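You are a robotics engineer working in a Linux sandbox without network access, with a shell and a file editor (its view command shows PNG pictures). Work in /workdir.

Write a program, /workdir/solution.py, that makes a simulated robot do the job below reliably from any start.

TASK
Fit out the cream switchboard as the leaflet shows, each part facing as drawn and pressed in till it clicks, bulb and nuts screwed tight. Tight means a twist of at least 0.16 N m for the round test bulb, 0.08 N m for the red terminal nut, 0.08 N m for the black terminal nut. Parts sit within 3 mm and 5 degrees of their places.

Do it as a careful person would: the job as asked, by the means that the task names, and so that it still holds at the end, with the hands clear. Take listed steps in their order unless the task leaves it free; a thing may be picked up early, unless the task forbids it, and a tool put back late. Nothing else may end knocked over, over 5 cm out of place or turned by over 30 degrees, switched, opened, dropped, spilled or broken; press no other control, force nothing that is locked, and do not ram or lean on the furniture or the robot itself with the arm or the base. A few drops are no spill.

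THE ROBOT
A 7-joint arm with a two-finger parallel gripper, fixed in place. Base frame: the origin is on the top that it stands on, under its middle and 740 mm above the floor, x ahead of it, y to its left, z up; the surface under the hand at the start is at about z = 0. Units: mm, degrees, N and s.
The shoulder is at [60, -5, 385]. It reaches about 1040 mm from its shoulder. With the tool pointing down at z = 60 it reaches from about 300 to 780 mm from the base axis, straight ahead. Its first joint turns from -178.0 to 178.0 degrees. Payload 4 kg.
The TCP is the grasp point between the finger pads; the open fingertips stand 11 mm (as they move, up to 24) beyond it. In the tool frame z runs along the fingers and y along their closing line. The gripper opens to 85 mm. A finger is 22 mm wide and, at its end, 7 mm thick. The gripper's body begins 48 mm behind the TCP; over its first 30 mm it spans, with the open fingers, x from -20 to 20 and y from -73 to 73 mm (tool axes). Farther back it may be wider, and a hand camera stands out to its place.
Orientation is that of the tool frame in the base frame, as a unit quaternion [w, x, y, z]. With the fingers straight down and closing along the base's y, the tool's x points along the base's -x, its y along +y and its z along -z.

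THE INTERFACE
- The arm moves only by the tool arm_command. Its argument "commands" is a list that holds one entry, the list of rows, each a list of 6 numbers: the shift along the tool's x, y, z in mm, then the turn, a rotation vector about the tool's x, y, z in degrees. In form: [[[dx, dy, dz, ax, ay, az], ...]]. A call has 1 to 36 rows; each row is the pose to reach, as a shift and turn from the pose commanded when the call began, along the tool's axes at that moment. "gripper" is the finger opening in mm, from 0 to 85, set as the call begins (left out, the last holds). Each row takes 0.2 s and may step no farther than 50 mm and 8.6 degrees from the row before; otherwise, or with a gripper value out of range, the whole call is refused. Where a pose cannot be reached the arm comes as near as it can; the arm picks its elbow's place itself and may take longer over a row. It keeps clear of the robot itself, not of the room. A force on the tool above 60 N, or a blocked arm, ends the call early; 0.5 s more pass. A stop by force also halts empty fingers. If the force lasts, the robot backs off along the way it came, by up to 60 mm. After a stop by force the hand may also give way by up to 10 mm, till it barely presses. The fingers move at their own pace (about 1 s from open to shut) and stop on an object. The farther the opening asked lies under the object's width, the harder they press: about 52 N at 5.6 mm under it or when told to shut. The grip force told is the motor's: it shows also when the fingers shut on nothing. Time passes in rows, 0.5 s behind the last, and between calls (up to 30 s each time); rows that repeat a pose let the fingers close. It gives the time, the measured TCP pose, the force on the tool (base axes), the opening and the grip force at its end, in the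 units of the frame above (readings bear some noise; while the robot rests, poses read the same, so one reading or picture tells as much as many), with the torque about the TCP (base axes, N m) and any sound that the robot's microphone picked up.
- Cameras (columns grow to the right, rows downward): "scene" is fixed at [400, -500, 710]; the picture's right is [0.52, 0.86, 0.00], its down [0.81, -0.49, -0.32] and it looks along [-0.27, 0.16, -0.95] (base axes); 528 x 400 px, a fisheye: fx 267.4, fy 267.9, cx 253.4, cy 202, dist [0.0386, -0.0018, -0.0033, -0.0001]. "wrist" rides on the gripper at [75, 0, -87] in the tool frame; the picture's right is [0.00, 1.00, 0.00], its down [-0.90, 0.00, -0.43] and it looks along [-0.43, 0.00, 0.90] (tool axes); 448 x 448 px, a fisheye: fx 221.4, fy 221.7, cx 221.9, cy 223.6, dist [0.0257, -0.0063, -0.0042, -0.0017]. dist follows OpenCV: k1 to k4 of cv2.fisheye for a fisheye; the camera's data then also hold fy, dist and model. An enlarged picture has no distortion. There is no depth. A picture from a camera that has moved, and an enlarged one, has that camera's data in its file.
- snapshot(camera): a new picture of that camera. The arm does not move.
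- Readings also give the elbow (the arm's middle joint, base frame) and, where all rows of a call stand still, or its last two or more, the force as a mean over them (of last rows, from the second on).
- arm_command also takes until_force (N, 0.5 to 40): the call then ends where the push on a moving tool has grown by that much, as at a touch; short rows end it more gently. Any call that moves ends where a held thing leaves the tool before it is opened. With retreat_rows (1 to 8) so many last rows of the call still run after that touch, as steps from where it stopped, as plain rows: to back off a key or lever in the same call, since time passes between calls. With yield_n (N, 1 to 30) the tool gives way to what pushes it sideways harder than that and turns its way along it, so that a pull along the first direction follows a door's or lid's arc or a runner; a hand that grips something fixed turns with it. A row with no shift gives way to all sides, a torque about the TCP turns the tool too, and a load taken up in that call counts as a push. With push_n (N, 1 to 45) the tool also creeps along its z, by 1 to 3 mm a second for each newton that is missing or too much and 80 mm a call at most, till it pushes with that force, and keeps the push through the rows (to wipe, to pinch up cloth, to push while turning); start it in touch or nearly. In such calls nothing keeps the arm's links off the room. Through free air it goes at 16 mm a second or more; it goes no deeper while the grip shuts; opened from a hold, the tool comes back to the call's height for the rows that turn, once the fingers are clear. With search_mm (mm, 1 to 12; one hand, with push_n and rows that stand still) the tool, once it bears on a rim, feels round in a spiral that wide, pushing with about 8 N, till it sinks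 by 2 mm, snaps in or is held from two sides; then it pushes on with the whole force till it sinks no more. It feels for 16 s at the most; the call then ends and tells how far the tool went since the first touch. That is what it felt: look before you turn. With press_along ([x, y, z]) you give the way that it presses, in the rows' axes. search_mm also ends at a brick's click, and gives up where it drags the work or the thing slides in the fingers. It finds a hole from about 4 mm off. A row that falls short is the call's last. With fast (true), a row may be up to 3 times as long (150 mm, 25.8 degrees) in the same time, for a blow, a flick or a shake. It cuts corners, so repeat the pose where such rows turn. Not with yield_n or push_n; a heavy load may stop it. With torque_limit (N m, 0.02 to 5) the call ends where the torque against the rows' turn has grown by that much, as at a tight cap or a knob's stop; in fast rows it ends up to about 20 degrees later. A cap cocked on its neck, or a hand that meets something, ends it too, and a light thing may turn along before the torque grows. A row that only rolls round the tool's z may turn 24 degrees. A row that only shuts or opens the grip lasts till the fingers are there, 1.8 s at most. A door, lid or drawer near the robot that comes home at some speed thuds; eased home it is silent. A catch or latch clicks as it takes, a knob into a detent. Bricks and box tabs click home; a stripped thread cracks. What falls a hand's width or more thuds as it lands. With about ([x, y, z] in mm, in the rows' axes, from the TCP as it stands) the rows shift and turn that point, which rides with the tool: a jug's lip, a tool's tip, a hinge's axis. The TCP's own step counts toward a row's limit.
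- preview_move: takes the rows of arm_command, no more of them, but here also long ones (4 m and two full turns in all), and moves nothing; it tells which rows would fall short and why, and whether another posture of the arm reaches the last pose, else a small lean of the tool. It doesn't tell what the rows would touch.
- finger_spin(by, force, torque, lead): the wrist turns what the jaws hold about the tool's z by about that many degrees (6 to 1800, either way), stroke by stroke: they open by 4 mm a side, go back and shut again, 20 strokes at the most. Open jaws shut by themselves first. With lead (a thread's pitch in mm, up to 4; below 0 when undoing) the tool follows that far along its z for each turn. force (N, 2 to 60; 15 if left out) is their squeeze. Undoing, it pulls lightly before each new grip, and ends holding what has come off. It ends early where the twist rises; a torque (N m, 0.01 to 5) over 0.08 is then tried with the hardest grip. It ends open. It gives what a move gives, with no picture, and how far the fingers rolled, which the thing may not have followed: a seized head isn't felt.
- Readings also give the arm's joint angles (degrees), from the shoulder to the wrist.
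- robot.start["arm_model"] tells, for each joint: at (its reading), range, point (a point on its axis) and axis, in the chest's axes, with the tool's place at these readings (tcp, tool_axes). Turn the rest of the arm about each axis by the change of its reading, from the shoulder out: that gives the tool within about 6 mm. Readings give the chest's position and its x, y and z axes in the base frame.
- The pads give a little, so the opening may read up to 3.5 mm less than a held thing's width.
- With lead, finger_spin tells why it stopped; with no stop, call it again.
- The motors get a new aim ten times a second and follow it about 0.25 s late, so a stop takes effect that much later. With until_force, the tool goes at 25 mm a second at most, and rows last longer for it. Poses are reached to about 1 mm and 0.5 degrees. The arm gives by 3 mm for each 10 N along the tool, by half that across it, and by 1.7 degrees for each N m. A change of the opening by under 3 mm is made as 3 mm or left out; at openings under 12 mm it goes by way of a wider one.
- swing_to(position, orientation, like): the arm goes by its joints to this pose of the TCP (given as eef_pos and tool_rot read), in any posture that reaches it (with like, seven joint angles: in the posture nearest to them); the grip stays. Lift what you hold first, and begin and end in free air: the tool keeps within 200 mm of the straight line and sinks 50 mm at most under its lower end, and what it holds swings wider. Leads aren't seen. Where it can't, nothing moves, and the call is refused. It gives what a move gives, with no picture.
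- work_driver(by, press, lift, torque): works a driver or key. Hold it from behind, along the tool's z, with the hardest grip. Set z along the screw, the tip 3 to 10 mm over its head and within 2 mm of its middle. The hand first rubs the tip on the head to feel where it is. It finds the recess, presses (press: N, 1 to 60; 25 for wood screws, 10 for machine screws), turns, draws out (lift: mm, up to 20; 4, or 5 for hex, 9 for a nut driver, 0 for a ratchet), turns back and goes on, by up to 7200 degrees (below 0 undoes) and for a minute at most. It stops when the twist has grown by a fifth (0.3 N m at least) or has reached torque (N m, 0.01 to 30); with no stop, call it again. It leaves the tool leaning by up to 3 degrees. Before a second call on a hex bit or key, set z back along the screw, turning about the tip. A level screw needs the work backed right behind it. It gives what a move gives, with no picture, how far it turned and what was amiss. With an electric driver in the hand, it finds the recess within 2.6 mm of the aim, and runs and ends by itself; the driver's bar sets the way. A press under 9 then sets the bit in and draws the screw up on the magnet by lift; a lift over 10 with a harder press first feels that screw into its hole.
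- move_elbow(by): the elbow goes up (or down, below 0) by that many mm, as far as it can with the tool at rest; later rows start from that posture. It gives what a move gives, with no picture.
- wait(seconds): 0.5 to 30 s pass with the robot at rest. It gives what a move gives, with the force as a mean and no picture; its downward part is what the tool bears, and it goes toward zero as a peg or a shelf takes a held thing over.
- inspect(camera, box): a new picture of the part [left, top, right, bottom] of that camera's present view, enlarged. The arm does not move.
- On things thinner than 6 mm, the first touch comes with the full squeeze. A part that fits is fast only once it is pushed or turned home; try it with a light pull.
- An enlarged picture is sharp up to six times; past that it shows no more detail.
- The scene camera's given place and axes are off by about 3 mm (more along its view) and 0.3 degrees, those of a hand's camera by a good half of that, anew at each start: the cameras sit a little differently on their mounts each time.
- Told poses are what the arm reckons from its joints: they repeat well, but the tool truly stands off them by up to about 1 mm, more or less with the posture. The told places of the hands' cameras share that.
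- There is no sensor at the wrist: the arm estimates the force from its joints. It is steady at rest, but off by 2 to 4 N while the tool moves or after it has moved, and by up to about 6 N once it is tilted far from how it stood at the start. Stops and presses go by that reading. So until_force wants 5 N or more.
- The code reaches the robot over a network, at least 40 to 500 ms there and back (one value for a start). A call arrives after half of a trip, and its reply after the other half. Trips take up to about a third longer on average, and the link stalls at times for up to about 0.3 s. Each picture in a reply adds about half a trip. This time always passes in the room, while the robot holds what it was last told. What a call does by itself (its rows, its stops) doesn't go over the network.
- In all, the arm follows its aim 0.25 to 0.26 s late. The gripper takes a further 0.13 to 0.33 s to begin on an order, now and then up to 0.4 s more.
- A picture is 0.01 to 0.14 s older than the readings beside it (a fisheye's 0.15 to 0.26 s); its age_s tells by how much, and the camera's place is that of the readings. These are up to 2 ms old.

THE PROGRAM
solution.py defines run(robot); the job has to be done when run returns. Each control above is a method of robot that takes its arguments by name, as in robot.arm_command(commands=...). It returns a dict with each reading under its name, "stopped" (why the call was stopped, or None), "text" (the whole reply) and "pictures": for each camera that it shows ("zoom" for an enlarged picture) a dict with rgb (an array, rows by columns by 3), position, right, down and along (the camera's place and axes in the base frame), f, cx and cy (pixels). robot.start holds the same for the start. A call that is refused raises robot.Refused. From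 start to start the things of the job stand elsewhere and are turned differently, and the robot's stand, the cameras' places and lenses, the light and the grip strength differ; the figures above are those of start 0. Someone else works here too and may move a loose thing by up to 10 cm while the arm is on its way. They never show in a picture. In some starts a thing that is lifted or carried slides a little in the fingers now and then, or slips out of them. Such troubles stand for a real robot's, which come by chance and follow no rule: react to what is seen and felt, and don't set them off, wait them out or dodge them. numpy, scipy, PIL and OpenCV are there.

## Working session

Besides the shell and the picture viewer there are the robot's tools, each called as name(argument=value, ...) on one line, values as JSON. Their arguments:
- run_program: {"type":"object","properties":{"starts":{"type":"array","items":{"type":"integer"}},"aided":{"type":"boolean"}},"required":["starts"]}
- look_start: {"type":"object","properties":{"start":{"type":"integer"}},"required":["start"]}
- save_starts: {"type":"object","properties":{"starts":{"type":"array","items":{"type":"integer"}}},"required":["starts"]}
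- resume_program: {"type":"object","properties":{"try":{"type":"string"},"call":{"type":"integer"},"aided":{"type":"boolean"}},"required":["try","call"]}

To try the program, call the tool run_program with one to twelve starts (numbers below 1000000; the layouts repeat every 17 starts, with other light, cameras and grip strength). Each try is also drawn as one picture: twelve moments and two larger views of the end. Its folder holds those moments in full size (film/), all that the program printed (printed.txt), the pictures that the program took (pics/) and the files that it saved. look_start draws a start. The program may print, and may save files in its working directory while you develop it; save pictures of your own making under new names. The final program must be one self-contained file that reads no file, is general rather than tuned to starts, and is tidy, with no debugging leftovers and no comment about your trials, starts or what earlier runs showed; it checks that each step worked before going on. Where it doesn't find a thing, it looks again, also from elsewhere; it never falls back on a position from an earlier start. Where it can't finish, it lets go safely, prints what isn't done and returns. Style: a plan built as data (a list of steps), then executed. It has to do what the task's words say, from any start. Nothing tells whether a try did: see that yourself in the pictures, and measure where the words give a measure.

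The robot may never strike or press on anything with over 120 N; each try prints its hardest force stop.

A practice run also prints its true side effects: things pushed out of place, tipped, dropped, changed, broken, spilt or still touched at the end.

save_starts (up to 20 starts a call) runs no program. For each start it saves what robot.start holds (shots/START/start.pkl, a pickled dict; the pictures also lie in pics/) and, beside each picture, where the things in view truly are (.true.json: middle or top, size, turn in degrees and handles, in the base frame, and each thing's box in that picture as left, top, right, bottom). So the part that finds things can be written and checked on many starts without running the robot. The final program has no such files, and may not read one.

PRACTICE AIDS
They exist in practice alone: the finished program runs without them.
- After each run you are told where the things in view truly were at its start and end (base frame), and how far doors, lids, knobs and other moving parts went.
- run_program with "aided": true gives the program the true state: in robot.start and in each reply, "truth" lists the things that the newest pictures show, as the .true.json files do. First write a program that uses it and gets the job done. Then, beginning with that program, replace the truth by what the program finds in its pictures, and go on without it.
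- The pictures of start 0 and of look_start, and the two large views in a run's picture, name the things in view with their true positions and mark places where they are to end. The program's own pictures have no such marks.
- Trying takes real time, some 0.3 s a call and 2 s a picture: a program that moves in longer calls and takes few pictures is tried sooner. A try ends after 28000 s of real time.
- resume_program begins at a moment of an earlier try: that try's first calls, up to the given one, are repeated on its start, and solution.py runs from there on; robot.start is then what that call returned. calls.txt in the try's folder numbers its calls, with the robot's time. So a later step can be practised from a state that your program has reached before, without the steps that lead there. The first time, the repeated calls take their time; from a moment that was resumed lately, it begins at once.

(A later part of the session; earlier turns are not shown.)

```bash
cd /workdir && cat src/c_vision.py
```

```text
# ---------------------------------------------------------------------------------------------------------------------
# Seeing
# ---------------------------------------------------------------------------------------------------------------------

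# Paints against the table's: log brightness and its spread, log(red / green), log(blue / yellow), spread of these.
PAINTS = {
    "table": (-0.12, 0.3, 0.0, 0.0, 0.025), "cream": (0.55, 0.3, 0.16, -0.36, 0.05), "wood": (0.1, 0.35, 0.45, -0.75, 0.08),
    "white": (0.7, 0.25, 0.12, -0.17, 0.04), "silver": (0.53, 0.2, 0.09, -0.1, 0.03), "shade": (0.3, 0.3, 0.12, -0.16, 0.04),
    "grey": (-0.1, 0.3, 0.13, -0.17, 0.035), "black": (-0.45, 0.35, 0.1, -0.1, 0.035), "hole": (-1.4, 0.6, 0.16, -0.24, 0.12),
    "steel": (0.25, 0.5, 0.09, -0.12, 0.06), "brown": (-0.45, 0.4, 0.33, -0.33, 0.06), "brass": (-0.1, 0.55, 0.36, -0.95, 0.09),
    "red": (-0.15, 0.4, 0.95, -0.58, 0.08), "orange": (-0.1, 0.4, 0.68, -1.2, 0.09), "blue": (0.03, 0.3, -0.27, 0.58, 0.07),
    "green": (-0.2, 0.4, -0.6, -0.3, 0.1),
}
CHANNEL = {paint: k for k, paint in enumerate(PAINTS)}
TINTS = np.array([[1 / 3, 1 / 3, 1 / 3], [1, -1, 0], [-0.5, -0.5, 1]])
EDGE_CONTRAST = 6.0
EDGE_WORTH = 6.0
ON_TOP = (10, 10, 0.01, 0.01, 0.01, 20)


def trace(things, eye, rays):
    """For each ray from the eye: the multiple of it at which it meets a thing (inf if never), and the paint there."""
    first, paints = np.full(len(rays), np.inf), np.full(len(rays), "", "U8")
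    ways = unit(rays)
    for thing in things:
        low, high = thing.bounds()
        middle = (low + high) / 2 - eye
        near = np.flatnonzero(middle @ middle - (ways @ middle) ** 2 < np.sum((high - low) ** 2) / 4)
        if len(near):
            depth, which = cast(thing.solids, apply(inverse(thing.pose), eye), rays[near] @ thing.pose[:3, :3])
            nearer = depth < first[near]
            first[near[nearer]] = depth[nearer]
            paints[near[nearer]] = np.array([solid.paint for solid in thing.solids])[which[nearer]]
    return first, paints


def outline(thing, view, others=(), spacing=5.0):
    """Points on the visible outlines of a thing's solids, with their pixels and the outward normals in the picture."""
    eye = apply(inverse(thing.pose), view.eye)
    points, outward, normals, owners = [], [], [], []
    for k, solid in enumerate(thing.solids):
        pixels = view.project(apply(thing.pose, solid.points))
        ring = cv2.convexHull(pixels.astype(np.float32), returnPoints=False)[:, 0]
        sides = pixels[np.roll(ring, -1)] - pixels[ring]
        lengths = np.minimum(np.linalg.norm(sides, axis=1), 3000) + 1e-6
        at = np.arange(spacing / 2, lengths.sum(), spacing)
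        side = np.minimum(np.searchsorted(np.cumsum(lengths), at), len(ring) - 1)
        share = 1 - (np.cumsum(lengths)[side] - at) / lengths[side]
        a, b = solid.points[ring[side]], solid.points[np.roll(ring, -1)[side]]
        out = unit(np.cross(b - a, a - eye))
        out *= np.sign(np.sum(out * (a - solid.points.mean(0)), 1))[:, None]
        points.append(a + share[:, None] * (b - a) + solid.bevel * out)
        outward.append(out)
        normals.append(unit(sides[side][:, ::-1] * (1, -1)))
        owners.append(np.full(len(at), k))
    keep = view.shows(view.project(apply(thing.pose, np.concatenate(points))), 6)
    points, outward, normals, owners = (np.concatenate(rows)[keep] for rows in (points, outward, normals, owners))
    depth, behind = cast(thing.solids, eye, points + 0.3 * outward - eye, owners)
    paints = np.array([solid.paint for solid in thing.solids] + [""])
    keep = ((depth - 1) * np.linalg.norm(points - eye, axis=1) > -1.0) & (paints[behind] != paints[owners])
    points = apply(thing.pose, points)
    for side in (-1.5, 1.5):
        beside = points + side * outward @ thing.pose[:3, :3].T - view.eye
        keep &= (trace(others, view.eye, beside)[0] - 1) * np.linalg.norm(beside, axis=1) > -3
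    return points[keep], view.project(points[keep]), normals[keep]


def nearest_edges(view, pixels, normals, reach):
    """For each pixel: how far along its normal the likeliest edge lies (px), and how clear that edge is (0 to 1)."""
    steps = np.arange(-reach - 1.5, reach + 1.6, 0.5)
    along = normals[:, ::-1] * (1, -1)
    profile = np.mean([sample(view.smooth, (pixels + k * along)[:, None] + steps[:, None] * normals[:, None])
                       for k in (-2, 0, 2)], 0)
    slope, steps = np.linalg.norm(profile[:, 4:] - profile[:, :-4], axis=2), steps[2:-2]
    before, middle, after = slope[:, :-2], slope[:, 1:-1], slope[:, 2:]
    clearness = np.where((middle >= before) & (middle > after), middle ** 2 / (middle ** 2 + EDGE_CONTRAST ** 2), 0)
    best = np.argmax(clearness * middle ** 0.5 * np.exp(-1.4 * (steps[1:-1] / reach) ** 2), 1)
    pick = np.arange(len(pixels)), best
    vertex = 0.25 * (before - after)[pick] / np.minimum((before - 2 * middle + after)[pick], -1e-6)
    return steps[1:-1][best] + np.clip(vertex, -0.5, 0.5), clearness[pick]


def edge_equations(thing, view, others, reach, pivot):
    """Weighted linear equations for a twist of the thing about the pivot, and one of the camera in its own axes."""
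    points, pixels, normals = outline(thing, view, others)
    reach = np.clip(reach * view.scale(pivot), 2.5, 30)
    offsets, clearness = nearest_edges(view, pixels, normals, reach)
    local = apply(inverse(view.pose), points)
    pull = np.column_stack([normals, -np.sum(normals * local[:, :2], 1) / local[:, 2]]) * view.f / local[:, 2:]
    push = pull @ view.pose[:3, :3].T
    rows = np.hstack([push, np.radians(np.cross(points - pivot, push)), -pull, -np.radians(np.cross(local, pull))])
    return rows, offsets, clearness, np.full(len(rows), reach / 3)


def solve(equations, doubts, prior):
    """The robust solution of stacked edge equations for unknowns that are expected at `prior`, give or take `doubts`."""
    rows, offsets, clearness, spread = (np.concatenate(parts) for parts in zip(*equations))
    answer = np.zeros(len(doubts))
    for narrowing in (2, 1.4, 1, 0.7, 0.7, 0.7):
        weights = clearness / (1 + ((offsets - rows @ answer) / (narrowing * spread)) ** 2) ** 2 / (3 * spread) ** 2
        answer = np.linalg.solve(rows.T * weights @ rows + np.diag(doubts ** -2.0), rows.T @ (weights * offsets) + prior / doubts ** 2)
    return answer


def refine(thing, sights, doubts, axes=np.eye(4), reaches=(3, 1.5, 0.8)):
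    """The thing moved so that its outlines lie on the edges in the sights (views, each with what may hide it).

    `doubts` are those of its shift and turn along the given axes; `reaches` are how far (mm) edges are sought.
    """
    pivot = thing.middle
    basis = np.kron(np.eye(2), axes[:3, :3])
    start, twist = thing.pose, np.zeros(6)
    for reach in reaches:
        equations = [edge_equations(thing, view, others, reach, pivot + basis[:3, :3] @ twist[:3]) for view, others in sights]
        twist += solve([(rows[:, :6] @ basis, *rest) for rows, *rest in equations], np.asarray(doubts, float), -twist)
        thing = replace(thing, pose=moved(start, basis @ twist, pivot))
    return thing


def likeness(colours, paint):
    """The log likelihood of colours for a paint; sheen and shade move a colour mostly toward grey or away from it."""
    light, light_spread, *tint, spread = PAINTS[paint]
    strength = np.array(tint) - PAINTS["black"][2:4]
    long_spread = spread + 0.25 * np.linalg.norm(strength) * (paint != "table")
    way = unit(strength + 1e-6)
    lighter, off = (colours[..., 0] - light) / light_spread, colours[..., 1:] - tint
    square = (np.maximum(lighter, -lighter / 2) ** 2
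              + (off @ way / long_spread) ** 2 + (off @ (-way[1], way[0]) / spread) ** 2)
    return -3.5 * np.log1p(square / 4) - 0.5 * np.log(light_spread * long_spread * spread)


class Patch:
    """A square of a plane as a view shows it: for each cell the odds of each paint against the bare top behind it."""

    def __init__(self, view, others, plane, half, cell):
        self.view, self.others, self.centre, self.cell = view, others, plane[:3, 3], cell
        steps = cell * np.arange(-round(half / cell), round(half / cell) + 1)
        self.points = apply(plane, np.stack([*np.meshgrid(steps, steps, indexing="ij"), np.zeros((len(steps),) * 2)], -1))
        self.rays = self.points.reshape(-1, 3) - view.eye
        pixels = view.project(self.points)
        depth, behind = (layer.reshape(pixels.shape[:2]) for layer in trace(others, view.eye, self.rays))
        self.ground = view.eye + np.minimum(depth, 100)[..., None] * (self.points - view.eye)
        on_board = (behind == "cream") & (self.ground[..., 2] > BOARD_TOP - 1) & (depth > 0.98)
        self.open = view.shows(pixels) & (on_board | (behind == "table"))
        self.open = cv2.erode(self.open.astype(np.uint8), np.ones((int(2 / cell) * 2 + 1,) * 2)) > 0
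        self.rgb = sample(cv2.GaussianBlur(view.rgb, (0, 0), max(0.4 * cell * view.scale(self.centre), 1.0)), pixels)
        colours = np.log(self.rgb + 6) @ TINTS.T
        colours -= self.table_colour(colours - on_board[..., None] * np.array(PAINTS["cream"])[[0, 2, 3]])
        likes = np.array([likeness(colours, paint) for paint in PAINTS])
        bare = np.where(on_board, likes[CHANNEL["cream"]], likes[CHANNEL["table"]])
        self.odds = np.tanh((likes - np.maximum(bare, likes.max(0) - 4.5)) / 3) * self.open

    def table_colour(self, colours):
        """The colour of the bluish table in each cell's light."""
        plain = self.open & (colours[..., 2] - colours[..., 1] > 0.07)
        if plain.sum() < 20:
            return np.array([4.5, -0.11, 0.1])
        usual = np.median(colours[plain], 0)
        alike = self.open * np.exp(-0.5 * np.sum(((colours - usual) / (0.5, 0.045, 0.06)) ** 2, -1))
        sums = cv2.GaussianBlur(np.dstack([alike[..., None] * (colours - usual), alike]), (0, 0), 20 / self.cell)
        return usual + sums[..., :3] / (sums[..., 3:] + 0.03) * (0.5, 1, 1)

    def layers(self):
        """What a cell is worth to a stencil: one layer for each paint, then one for each of four edge directions."""
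        slopes = np.stack([cv2.Sobel(self.rgb, cv2.CV_32F, 1 - k, k) / 4 for k in (1, 0)], -1)
        edges = []
        for turned in np.radians([0, 45, 90, 135]):
            across, along = (np.sum((slopes @ (np.cos(a), np.sin(a))) ** 2, -1) for a in (turned, turned + np.pi / 2))
            clear = across / (across + 2 * along + (1.5 * EDGE_CONTRAST) ** 2)
            edges.append((0.5 * clear + 0.5 * cv2.dilate(clear, np.ones((3, 3))) - 0.4) * self.open)
        return np.concatenate([self.odds * self.cell, np.array(edges) * EDGE_WORTH]).astype(np.float32)

    def slide(self, stencil, pose, reach):
        """On a level patch: the best score of the stencil within `reach` of the pose, and the shift that gives it."""
        points = apply(pose, stencil.points)
        rise = (points[:, 2:] - self.centre[2]) / (self.view.eye[2] - points[:, 2:])
        span = round(reach / self.cell)
        cells = np.round((points + (points - self.view.eye) * rise - self.centre)[:, :2] / self.cell).astype(int)
        layers = np.concatenate([stencil.paints, len(PAINTS) + np.round((stencil.normals + heading(pose)) / 45).astype(int) % 4])
        windows = np.lib.stride_tricks.sliding_window_view(self.layers, (2 * span + 1,) * 2, axis=(1, 2))
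        scores = windows[(layers, *np.clip(cells + len(self.points) // 2 - span, 0, windows.shape[1] - 1).T)].sum(0)
        way = np.subtract(np.divmod(scores.argmax(), 2 * span + 1), span) * self.cell / (1 + rise.mean())
        return scores.max() * self.cell, shift(*way)


class Stencil:
    """A thing as a view sees it along some rays: points with their paints, then outline points with their normals."""

    def __init__(self, thing, view, rays, spacing):
        depth, paints = trace([thing], view.eye, rays)
        hit = np.isfinite(depth)
        rim, pixels, normals = outline(thing, view, spacing=spacing * view.scale(thing.pose[:3, 3]))
        flat = view.rays(pixels + normals * 0.1)
        flat = flat / flat[:, 2:] - (rim - view.eye) / (rim - view.eye)[:, 2:]
        self.points = np.concatenate([view.eye + depth[hit, None] * rays[hit], rim])
        self.paints = np.array([CHANNEL[paint] for paint in paints[hit]], int)
        self.normals = np.degrees(np.arctan2(flat[:, 1], flat[:, 0]))


@functools.lru_cache(None)
def stencils(kind, cell):
    """The stencils of a kind's rests as seen from straight above."""
    above = View({"f": 4000.0, "cx": 300.0, "cy": 300.0, "rgb": np.zeros((601, 601, 3))}, shift(z=4000) @ turn(X, 180))
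    steps = cell * (np.ceil(kind.radius / cell) + 0.5)
    rays = np.insert(lattice((-steps, -steps), (steps, steps), cell + 1e-6), 2, 0, axis=1) - above.eye
    return [Stencil(Thing(kind.solids, rest), above, rays, cell) for rest in kind.rests]


def search(patch, kinds, reach, count):
    """The likeliest things of these kinds that rest on a level patch within `reach` of its middle."""
    found = []
    for kind in kinds:
        for rest, stencil in zip(kind.rests, stencils(kind, patch.cell)):
            period = 360 / (kind.folds if abs(rest[2, 2]) > 0.999 else 1)
            yaws = np.linspace(0, period, int(period / min(np.degrees(2.5 * patch.cell / kind.radius), 15)), endpoint=False)
            poses = [shift(*patch.centre) @ turn(Z, yaw) for yaw in yaws]
            scores, shifts = zip(*[patch.slide(stencil, pose, reach) for pose in poses])
            peaks = np.flatnonzero((scores >= np.roll(scores, 1)) & (scores >= np.roll(scores, -1)))
            found += [(scores[k], Thing(kind.solids, shifts[k] @ poses[k] @ rest, kind=kind))
                      for k in sorted(peaks, key=lambda k: -scores[k])[:4]]
    return [thing for _, thing in sorted(found, key=lambda pair: -pair[0])[:count]]


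def edge_support(thing, view, others):
    """The length of the thing's visible outlines (mm), and the share of it on which the picture has an edge."""
    scale = view.scale(thing.pose[:3, 3])
    _, pixels, normals = outline(thing, view, others, 3.0)
    slack = max(0.6 * scale, 1.2)
    offsets, clearness = nearest_edges(view, pixels, normals, 2 * slack)
    return 3.0 * len(pixels) / scale, np.sum(clearness / (1 + (offsets / slack) ** 4)) / max(len(pixels), 1)


@dataclass
class Match:
    """How well a thing explains a patch: in all, on average by its paints and its edges, and how much of it shows."""
    thing: Thing
    total: float
    paint: float
    edges: float
    shown: float

    @property
    def good(self):
        return self.shown > 0.45 and self.edges > 0.45 and self.paint > -0.1 and self.paint + self.edges > 0.75


def judge(patch, thing):
    depth, paints = trace([thing], patch.view.eye, patch.rays)
    hit = np.flatnonzero(np.isfinite(depth) & patch.open.ravel())
    odds = patch.odds.reshape(len(PAINTS), -1)[[CHANNEL[paint] for paint in paints[hit]], hit]
    length, support = edge_support(thing, patch.view, patch.others)
    total = odds.sum() * patch.cell ** 2 + EDGE_WORTH * length * (support - 0.45)
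    paint = odds.sum() / max(len(hit), 1)
    return Match(replace(thing, merit=paint + support), total, paint, support, len(hit) / max(np.isfinite(depth).sum(), 1))


def best_match(patch, things):
    """The thing that explains a level patch best, once each is slid into place and laid on the edges."""
    matches = []
    for thing in things:
        way = patch.slide(Stencil(thing, patch.view, patch.rays, patch.cell), np.eye(4), 6 * patch.cell)[1]
        thing = replace(thing, pose=way @ thing.pose)
        matches.append(judge(patch, refine(thing, [(patch.view, patch.others)], ON_TOP, reaches=patch.cell * np.array([2, 1.3, 0.8]))))
    return max(matches, key=lambda match: match.total)


def recognise(view, others, spot, kinds):
    """The part that best explains what rests near the spot."""
    rough = search(Patch(view, others, shift(*spot), 76, 2.0), kinds, 26, 12)
    patch = Patch(view, others, shift(*spot), 70, 1.0)
    first = best_match(patch, rough).thing
    patch = Patch(view, others, shift(*first.middle[:2], spot[2]), first.kind.radius + 24, 1.0)
    return best_match(patch, [first] + search(patch, [first.kind], 8, 10))


def look_alikes(part):
    """The part as it is thought to lie, and turned about its own axis in the ways that are easily taken for that."""
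    kind = part.kind
    upright = abs(part.pose[2, 2]) > 0.9
    count = (24 if len(kind.grips) > 2 else 4) if upright else 2
    return [replace(part, pose=part.pose @ turn(Z, yaw)) for yaw in np.arange(0, 360 / kind.folds, 360 / count)]


def confirm(part, view, others, doubts):
    """The best match for a part that is expected within some mm of its pose."""
    toward = unit(view.eye - part.middle)
    side = unit(np.cross(toward, view.pose[:3, 1]))
    plane = frame(side, np.cross(toward, side), toward, part.middle + part.kind.radius * toward)
    patch = Patch(view, others, plane, part.kind.radius + 12, 0.6)

    def best_of(things, reaches):
        return max((judge(patch, refine(thing, [(view, others)], doubts, reaches=reaches)) for thing in things),
                   key=lambda match: match.total)

    nudged = [replace(part, pose=shift(*way) @ part.pose) for way in lattice((-4, -4), (4, 4), 4)]
    return best_of(look_alikes(best_of(nudged, (4, 2, 1, 0.6)).thing), (2, 1, 0.6))


def measure_in_hand(part, tool, view, others):
    """The held part laid on its edges, and the share of them found; it can only have slid along the pads."""
    doubts = (4, 0.4, 4, 0.5, 1.5 if part.kind.pitch else 6, 0.5)
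    found = []
    for x, z, tilt in itertools.product((0, -5, 5), (0, -5, 5), (0, -8, 8)):
        start = replace(part, pose=moved(part.pose, np.kron(np.eye(2), tool[:3, :3]) @ (x, 0, z, 0, tilt, 0), part.middle))
        fitted = refine(start, [(view, others)], doubts, tool, (3.5, 2, 1, 0.6))
        slid = np.linalg.norm(apply(fitted.pose, part.kind.corners) - part.corners, axis=1).mean()
        support = edge_support(fitted, view, others)[1]
        found.append((support - 0.008 * slid, support, fitted))
        if found[0][1] > 0.85:
            break
    return max(found, key=lambda entry: entry[0])[:0:-1]
```

```bash
cd /workdir && cat src/d_plan.py src/e_arm.py
```

```text
# ---------------------------------------------------------------------------------------------------------------------
# Kinematics and planning
# ---------------------------------------------------------------------------------------------------------------------

SHOULDER = np.array([60.0, 0.0, 385.0])
UPPER_ARM, FOREARM, WRIST_TO_TCP = 420.8, 314.4, 309.5
JOINT_LOW = np.array([-175, -126, -175, 2, -175, -117, -175.0])
JOINT_HIGH = np.array([175, 126, 175, 145, 175, 117, 175.0])
SWIVELS = np.array([0, -15, 15, -30, 30.0])
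STEEPEST_TILT = 68.0
HOVER = 60.0


def about(axis, radians):
    """Turns about the y (1) or z (2) axis, for an array of angles."""
    i, j = (axis + 1) % 3, (axis + 2) % 3
    turns = np.zeros(np.shape(radians) + (3, 3))
    turns[..., axis, axis] = 1
    turns[..., i, i] = turns[..., j, j] = np.cos(radians)
    turns[..., j, i], turns[..., i, j] = np.sin(radians), -np.sin(radians)
    return turns


def forward(joints):
    """Elbow, wrist and tool pose for the joint angles."""
    q = np.radians(joints)
    upper = about(2, q[0]) @ about(1, q[1])
    fore = upper @ about(2, -q[2]) @ about(1, q[3])
    hand = fore @ about(2, -q[4]) @ about(1, q[5]) @ about(2, np.pi - q[6])
    elbow = SHOULDER + UPPER_ARM * upper[:, 2]
    wrist = elbow + FOREARM * fore[:, 2]
    return elbow, wrist, frame(*hand.T, wrist + WRIST_TO_TCP * hand[:, 2])


def postures(tools):
    """Joint angles for each tool pose: one set for each swivel of the elbow and each side of the wrist."""
    reach = (tools[:, :3, 3] - WRIST_TO_TCP * tools[:, :3, 2] - SHOULDER)[:, None]
    distance = np.linalg.norm(reach, axis=-1, keepdims=True)
    along = (distance ** 2 + UPPER_ARM ** 2 - FOREARM ** 2) / (2 * distance)
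    side = unit(np.cross(Z, reach))
    swivel = np.radians(SWIVELS)[:, None]
    outward = np.cos(swivel) * np.cross(unit(reach), side) + np.sin(swivel) * side
    elbow = along * unit(reach) + np.sqrt(np.maximum(UPPER_ARM ** 2 - along ** 2, 0)) * outward
    q1, q2 = np.arctan2(elbow[..., 1], elbow[..., 0]), np.arccos(np.clip(elbow[..., 2] / UPPER_ARM, -1, 1))
    back = np.sum(elbow[..., :2] * reach[..., :2], -1) < 0
    q1, q2 = q1 - np.pi * np.sign(q1) * back, np.where(back, -q2, q2)
    upper = about(2, q1) @ about(1, q2)
    fore = np.einsum("...ji,...j->...i", upper, reach - elbow)
    q3 = -np.arctan2(fore[..., 1], fore[..., 0])
    bend = (distance[..., 0] ** 2 - UPPER_ARM ** 2 - FOREARM ** 2) / (2 * UPPER_ARM * FOREARM)
    q4 = np.arccos(np.clip(bend, -1, 1)) + 0 * q1
    hand = np.swapaxes(upper @ about(2, -q3) @ about(1, q4), -1, -2) @ tools[:, None, :3, :3]
    q5, q6 = -np.arctan2(hand[..., 1, 2], hand[..., 0, 2]), np.arccos(np.clip(hand[..., 2, 2], -1, 1))
    q7 = -np.arctan2(-hand[..., 2, 1], hand[..., 2, 0])
    sides = [np.stack([q1, q2, q3, q4, q5 + flip, q6 * np.cos(flip), q7 + flip], -1) for flip in (0, np.pi)]
    return (np.degrees(np.concatenate(sides, 1)) + 180) % 360 - 180


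def strain(joints):
    """A cost for each posture of `postures`; it grows near limits and singular postures and is infinite beyond."""
    margin = np.minimum(joints - JOINT_LOW, JOINT_HIGH - joints)
    wanted = np.array([20, 15, 20, 6, 30, 12, 30])
    cost = 3 * np.sum(np.maximum(1 - margin / wanted, 0) ** 2, -1) + np.abs(np.tile(SWIVELS, 2)) / 25
    cost += 0.5 * np.maximum(1 - np.abs(joints[..., 5]) / 15, 0) + 2 * np.maximum(1 - joints[..., 3] / 45, 0)
    return np.where(np.all(margin > wanted / 4, -1) & (joints[..., 3] > 15), cost, np.inf)


def ease(tools, rise=HOVER):
    """For each tool pose: the cost of working there and up to `rise` above it, and the best posture at that height."""
    levels = np.array([postures(shift(z=z) @ tools) for z in (0, rise / 2, rise)])
    jump = np.abs(np.diff(levels, axis=0)).max((0, -1))
    cost = strain(levels).max(0) + np.where(jump < 45, jump / 45, np.inf)
    best = cost.argmin(1)
    return cost.min(1), levels[-1, np.arange(len(tools)), best]


def skin(solid, pitch):
    """Points on the surface of a solid, about `pitch` apart."""
    points = [solid.points]
    for corners in solid.points[ConvexHull(solid.points).simplices]:
        steps = int(np.linalg.norm(corners - np.roll(corners, 1, 0), axis=1).max() / pitch) + 1
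        weights = [(i, j, steps - i - j) for i in range(steps + 1) for j in range(steps + 1 - i)]
        points.append(np.array(weights) @ corners / steps)
    points = np.concatenate(points)
    return points[np.unique(np.floor(points / pitch * 1.3), axis=0, return_index=True)[1]]


def balls(points, radius):
    return np.column_stack([points, np.full(len(points), radius)])


BODY_BALLS = np.concatenate([balls(skin(solid, 14), 4) for solid in PALM + CAMERA_MOUNT])


@functools.lru_cache(None)
def hand_balls(gap):
    """The hand as small balls (x, y, z, radius); the radius holds the doubt about its shape."""
    return np.concatenate([BODY_BALLS] + [balls(skin(solid, 4), 0) if k % 5 < 2 else balls(skin(solid, 9), 2)
                                          for k, solid in enumerate(finger_solids(gap))])


def placed_balls(pose, cloud):
    return np.column_stack([apply(pose, cloud[:, :3]), cloud[:, 3]])


def arm_balls(joints):
    elbow, wrist, _ = forward(joints)
    return balls(np.concatenate([np.linspace(SHOULDER, elbow, 10)[5:], np.linspace(elbow, wrist, 8)]), 52)


def clearance(cloud, things, enough=30.0):
    """The least distance between the balls and the things, counted up to `enough`."""
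    least = enough
    for thing in things:
        low, high = thing.bounds()
        reach = cloud[:, 3:] + least
        near = cloud[np.all((cloud[:, :3] > low - reach) & (cloud[:, :3] < high + reach), 1)]
        if len(near):
            local = apply(inverse(thing.pose), near[:, :3])
            for solid in thing.bulk():
                outside = (local @ solid.planes[:, :3].T + solid.planes[:, 3]).max(1)
                least = min(least, (outside - near[:, 3]).min() - thing.doubt)
    return least


@dataclass
class Hold:
    """A way to hold a part: the tool's pose in the part's frame, and the part's width between the pads."""
    tool: np.ndarray
    width: float
    cost: float

    @property
    def opening(self):
        return min(round(self.width) + 9, 85)


def holds(kind, sources, goals, floor_at_source, floor_at_goal, axial):
    """The firm holds in which the hand stays over both floors with the part at a source and at a goal."""
    ends = [(np.unique(poses[:, 2].round(3), axis=0), floor) for poses, floor in ((sources, floor_at_source), (goals, floor_at_goal))]
    found = []
    for grip, lean in itertools.product(kind.grips, [0] if axial else range(0, 360, 6)):
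        axes = grip.axes @ turn(Y, 180 + lean)
        if any((rows[:, :3] @ axes[:3, 2]).min() > -np.cos(np.radians(STEEPEST_TILT)) for rows, _ in ends):
            continue
        patch = apply(inverse(turn(Y, 180 + lean)), np.insert(grip.patch, 1, 0, axis=1))[:, [0, 2]]
        middle = patch.mean(0)
        aside = 0 if axial else 9
        tips = lattice((middle[0] - aside, patch[:, 1].min()), (middle[0] + aside, patch[:, 1].max() + 9), 1.0)
        inside = np.minimum(11 - np.abs(patch[:, 0] - tips[:, :1]), tips[:, 1:] - patch[:, 1])
        cover = np.clip(inside - 0.5, 0, 1.5) / 1.5
        area = np.maximum(cover.sum(1), 1e-6)
        off_centre = np.linalg.norm(cover @ patch / area[:, None] - middle, axis=1)
        cost = 1.2 * np.sqrt(min(len(patch), 170) / area) + off_centre / 6 + np.abs(tips[:, 0] - middle[0]) / 12
        cost += np.maximum(3 - inside.max(1), 0)
        for rows, floor in ends:
            steepest = rows[(rows[:, :3] @ axes[:3, 2]).argmin()] @ axes
            room = (tips @ steepest[[0, 2]] + steepest[3] - floor
                    - 11 * abs(steepest[0]) - (grip.width / 2 + 7) * abs(steepest[1]))
            cost += np.where(room > 1.2, 0.4 * np.maximum(3 - room, 0), np.inf)
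        deepest = tips[cost.argmin(), 1]
        for limit in (np.inf, deepest - 2.5):
            limited = np.where(tips[:, 1] < limit, cost, np.inf)
            k = limited.argmin()
            if limited[k] < 6:
                tool = axes @ shift(tips[k, 0], 0, tips[k, 1] - finger_tip(grip.width))
                found += [Hold(tool @ turn(Z, spin), grip.width, limited[k]) for spin in (0, 180)]
    return found


@dataclass
class Stand:
    """A pose of the tool at work, the pose of the part there, and the arm's posture when it hovers above."""
    tool: np.ndarray
    part: np.ndarray
    joints: np.ndarray
    cost: float


def crowding(tool, joints, opening, things):
    """A cost for how near the hand and the arm come to things when the hand goes down to this pose."""
    cloud = hand_balls(opening)
    room = min(clearance(placed_balls(tool, cloud), things, 10),
               clearance(placed_balls(shift(z=HOVER / 2) @ tool, BODY_BALLS), things, 10),
               clearance(arm_balls(joints), things, 10))
    return 6 / room - 0.6 if room > 0.7 else np.inf


def stands(options, poses):
    """For each hold, the ways to stand at one of the part's poses, cheapest first and not yet checked for room."""
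    tools = poses[None] @ np.array([hold.tool for hold in options])[:, None]
    tilt = np.degrees(np.arccos(np.clip(-tools[..., 2, 2], -1, 1)))
    level = tilt < STEEPEST_TILT + 0.5
    cost, joints = np.full(tilt.shape, np.inf), np.zeros(tilt.shape + (7,))
    cost[level], joints[level] = ease(tools[level])
    cost += (tilt / 60) ** 2
    return [[Stand(tools[h, k], poses[k], joints[h, k], cost[h, k]) for k in np.argsort(cost[h]) if np.isfinite(cost[h, k])]
            for h in range(len(options))]


def roomiest(candidates, opening, things, limit):
    """The best of the stands once their room is counted, if it costs less than the limit."""
    best = None
    for stand in candidates:
        if stand.cost >= limit:
            break
        cost = stand.cost + crowding(stand.tool, stand.joints, opening, things)
        if cost < limit:
            best, limit = replace(stand, cost=cost), cost
    return best


@dataclass
class Carry:
    hold: Hold
    pick: Stand
    put: Stand
    cost: float


def plan_carry(kind, pose, goals, floors, things, axial=False, limit=14.0):
    """The best way to take a part from its pose to one of the goals in one hold."""
    sources = pose @ kind.spins
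    options = holds(kind, sources, goals, *floors, axial)
    if not options:
        return None
    trials = [(hold.cost + picks[0].cost + puts[0].cost, hold, picks, puts)
              for hold, picks, puts in zip(options, stands(options, sources), stands(options, goals)) if picks and puts]
    best = None
    for least, hold, picks, puts in sorted(trials, key=lambda trial: trial[0]):
        if least >= limit - 0.15:
            break
        put = roomiest(puts, hold.opening, things, limit - hold.cost - picks[0].cost)
        pick = put and roomiest(picks, hold.opening, things, limit - hold.cost - put.cost)
        if pick:
            limit = hold.cost + pick.cost + put.cost
            best = Carry(hold, pick, put, limit)
    return best


def swing_is_free(start, end, cloud, things, margin):
    """Whether a swing by the joints keeps its margin; near its two ends it may be as close as it is there."""
    steps = int(np.abs(end - start).max() / 3) + 3
    path = np.linspace(start, end, steps)
    tools = np.array([forward(joints)[2] for joints in path])

    def room(k):
        return clearance(np.concatenate([placed_balls(tools[k], cloud), arm_balls(path[k])]), things, margin)

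    at_ends = np.array([room(0), room(-1)])
    for k in np.argsort(np.abs(np.arange(steps) - steps / 2))[:-2]:
        travelled = np.linalg.norm(tools[[0, -1], :3, 3] - tools[k, :3, 3], axis=1)
        if room(k) < min(margin, (at_ends - 1 + travelled / 8).min()):
            return False
    return True


def ways_out(joints):
    """Chains of postures that lead from this one up into free air: straight up, then toward an upright arm."""
    tool = forward(joints)[2]
    chain = [joints]
    for rise in (50, 120, 200):
        options = postures((shift(z=rise) @ tool)[None])[0]
        jump = np.where(np.isfinite(strain(options)), np.abs(options - chain[-1]).max(1), np.inf)
        if jump.min() > 45:
            break
        chain.append(options[jump.argmin()])
    bearing = np.degrees(np.arctan2(*(tool[:3, 3] - SHOULDER)[1::-1]))
    upright = np.array([np.clip(bearing, -125, 85), 0, 0, 100, 0, 80, joints[6]])
    chains = [chain[:k + 1] for k in range(len(chain))]
    return chains + [way + [way[-1] + share * (upright - way[-1])] for way in (chains[0], chains[-1]) for share in (0.3, 1)]


def plan_route(start, end, cloud, things):
    """Postures to swing through: straight to the end if that is free, else by way of higher ones."""
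    @functools.lru_cache(None)
    def free(a, b, margin):
        return swing_is_free(np.array(a), np.array(b), cloud, things, margin)

    routes = [out + back[::-1] for out in ways_out(start) for back in ways_out(end)]
    routes.sort(key=lambda route: np.sum(np.abs(np.diff(route, axis=0)).max(1) + 15))
    for margin, route in itertools.product((24, 10), routes):
        if all(free(tuple(a), tuple(b), margin) for a, b in zip(route, route[1:])):
            return route[1:]
    return None


# ---------------------------------------------------------------------------------------------------------------------
# The arm and its camera
# ---------------------------------------------------------------------------------------------------------------------

class Setback(Exception):
    """A step did not go as planned; the job looks again and tries anew."""


def tool_pose(reading):
    pose = shift(*reading["eef_pos"])
    pose[:3, :3] = Rotation.from_quat(np.roll(reading["tool_rot"], -1)).as_matrix()
    return pose


def camera_pose(picture):
    pose = frame(picture["right"], picture["down"], picture["along"], picture["position"])
    pose[:3, :3] = Rotation.from_matrix(pose[:3, :3]).as_matrix()
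    return pose


class Arm:
    def __init__(self, robot):
        self.robot, self.sounds = robot, []
        self.note(robot.start)
        self.lens = robot.start["pictures"].get("wrist") or robot.snapshot(camera="wrist")["pictures"]["wrist"]
        self.mount = inverse(self.pose) @ camera_pose(self.lens)
        self.mount_error = np.eye(4)

    def note(self, reply):
        self.reply, self.pose = reply, tool_pose(reply)
        self.joints, self.gap = np.array(reply["joint angles"], float), reply["finger_gap"]
        self.force = np.array(reply.get("mean force", reply["wrist_force"]), float)
        if reply.get("heard"):
            self.sounds.append(str(reply["heard"]))
        return reply["stopped"]

    def send(self, rows, **options):
        return self.note(self.robot.arm_command(commands=[np.asarray(rows, float).tolist()], **options))

    def stay(self, rows=1, **options):
        return self.send(np.zeros((rows, 6)), **options)

    def rest(self):
        self.note(self.robot.wait(seconds=0.5))

    def grip(self, opening):
        self.stay(gripper=float(np.clip(opening, 0, 85)))

    def glide(self, target, step=25.0, **options):
        """Moves the tool straight to the target; tells why it stopped short, if it did."""
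        change = inverse(self.pose) @ target
        twist = np.concatenate([change[:3, 3], rotvec(change)])
        count = int(np.clip(np.ceil(max(np.linalg.norm(twist[:3]) / step, np.linalg.norm(twist[3:]) / 5)), 1, 35))
        return self.send(np.minimum(np.arange(1, count + 2) / count, 1)[:, None] * twist, **options)

    def miss(self, target):
        change = inverse(self.pose) @ target
        return max(np.linalg.norm(change[:3, 3]), np.linalg.norm(rotvec(change)))

    def reach(self, target, within=2.0, **options):
        """Glides to the target, and again while it is off by more than `within` mm or degrees."""
        for _ in range(5):
            if self.glide(target, **options) and self.miss(target) > 2:
                raise Setback(f"the arm was stopped ({self.reply['stopped']})")
            if self.miss(target) < within:
                return
        if self.miss(target) > 2:
            raise Setback("the arm fell short")

    def feel(self, target, force=8.0):
        """Moves slowly toward the target till it is there or a touch has stopped it twice; gives the way that is left."""
        left = np.inf
        for _ in range(6):
            stopped = self.glide(target, 4.0, until_force=force)
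            before, left = left, np.linalg.norm(target[:3, 3] - self.pose[:3, 3])
            if left < 1.2 or before - left < 1.0 or (not stopped and left < 2.0):
                break
        return left

    def swing(self, joints):
        """Swings to a posture in hops that are short enough to follow the straight way of the joints."""
        start = self.joints
        hops = int(np.ceil(max(np.abs((joints - start) / [50, 40, 50, 50, 65, 65, 200]).max(), 0.1)))
        for goal in np.linspace(start, joints, hops + 1)[1:]:
            self.hop(goal)

    def hop(self, joints):
        tool = forward(joints)[2]
        quaternion = np.roll(Rotation.from_matrix(tool[:3, :3]).as_quat(), 1)
        try:
            reply = self.robot.swing_to(position=tool[:3, 3].tolist(), orientation=quaternion.tolist(), like=joints.tolist())
        except self.robot.Refused as refusal:
            if np.abs(joints - self.joints).max() < 10:
                raise Setback(f"a swing was refused ({refusal})") from None
            self.hop((self.joints + joints) / 2)
            return self.hop(joints)
        if self.note(reply):
            raise Setback(f"a swing was stopped ({reply['stopped']})")

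    def look(self, points):
        """An enlarged picture of the hand camera that takes in these points; None if they are out of its view."""
        local = apply(inverse(self.pose @ self.mount), points)
        off_axis = np.arctan2(np.linalg.norm(local[:, :2], axis=1), local[:, 2])
        bent = off_axis * np.polyval([*self.lens["dist"][::-1], 1], off_axis ** 2)
        pixels = unit(local[:, :2]) * bent[:, None] * (self.lens["f"], self.lens["fy"]) + (self.lens["cx"], self.lens["cy"])
        box = np.clip(np.concatenate([pixels.min(0), pixels.max(0)]), 30, 417).round().astype(int)
        if off_axis.min() > 1 or min(box[2:] - box[:2]) < 16:
            return None
        picture = self.robot.inspect(camera="wrist", box=box.tolist())["pictures"]["zoom"]
        return View(picture, camera_pose(picture) @ self.mount_error)
```

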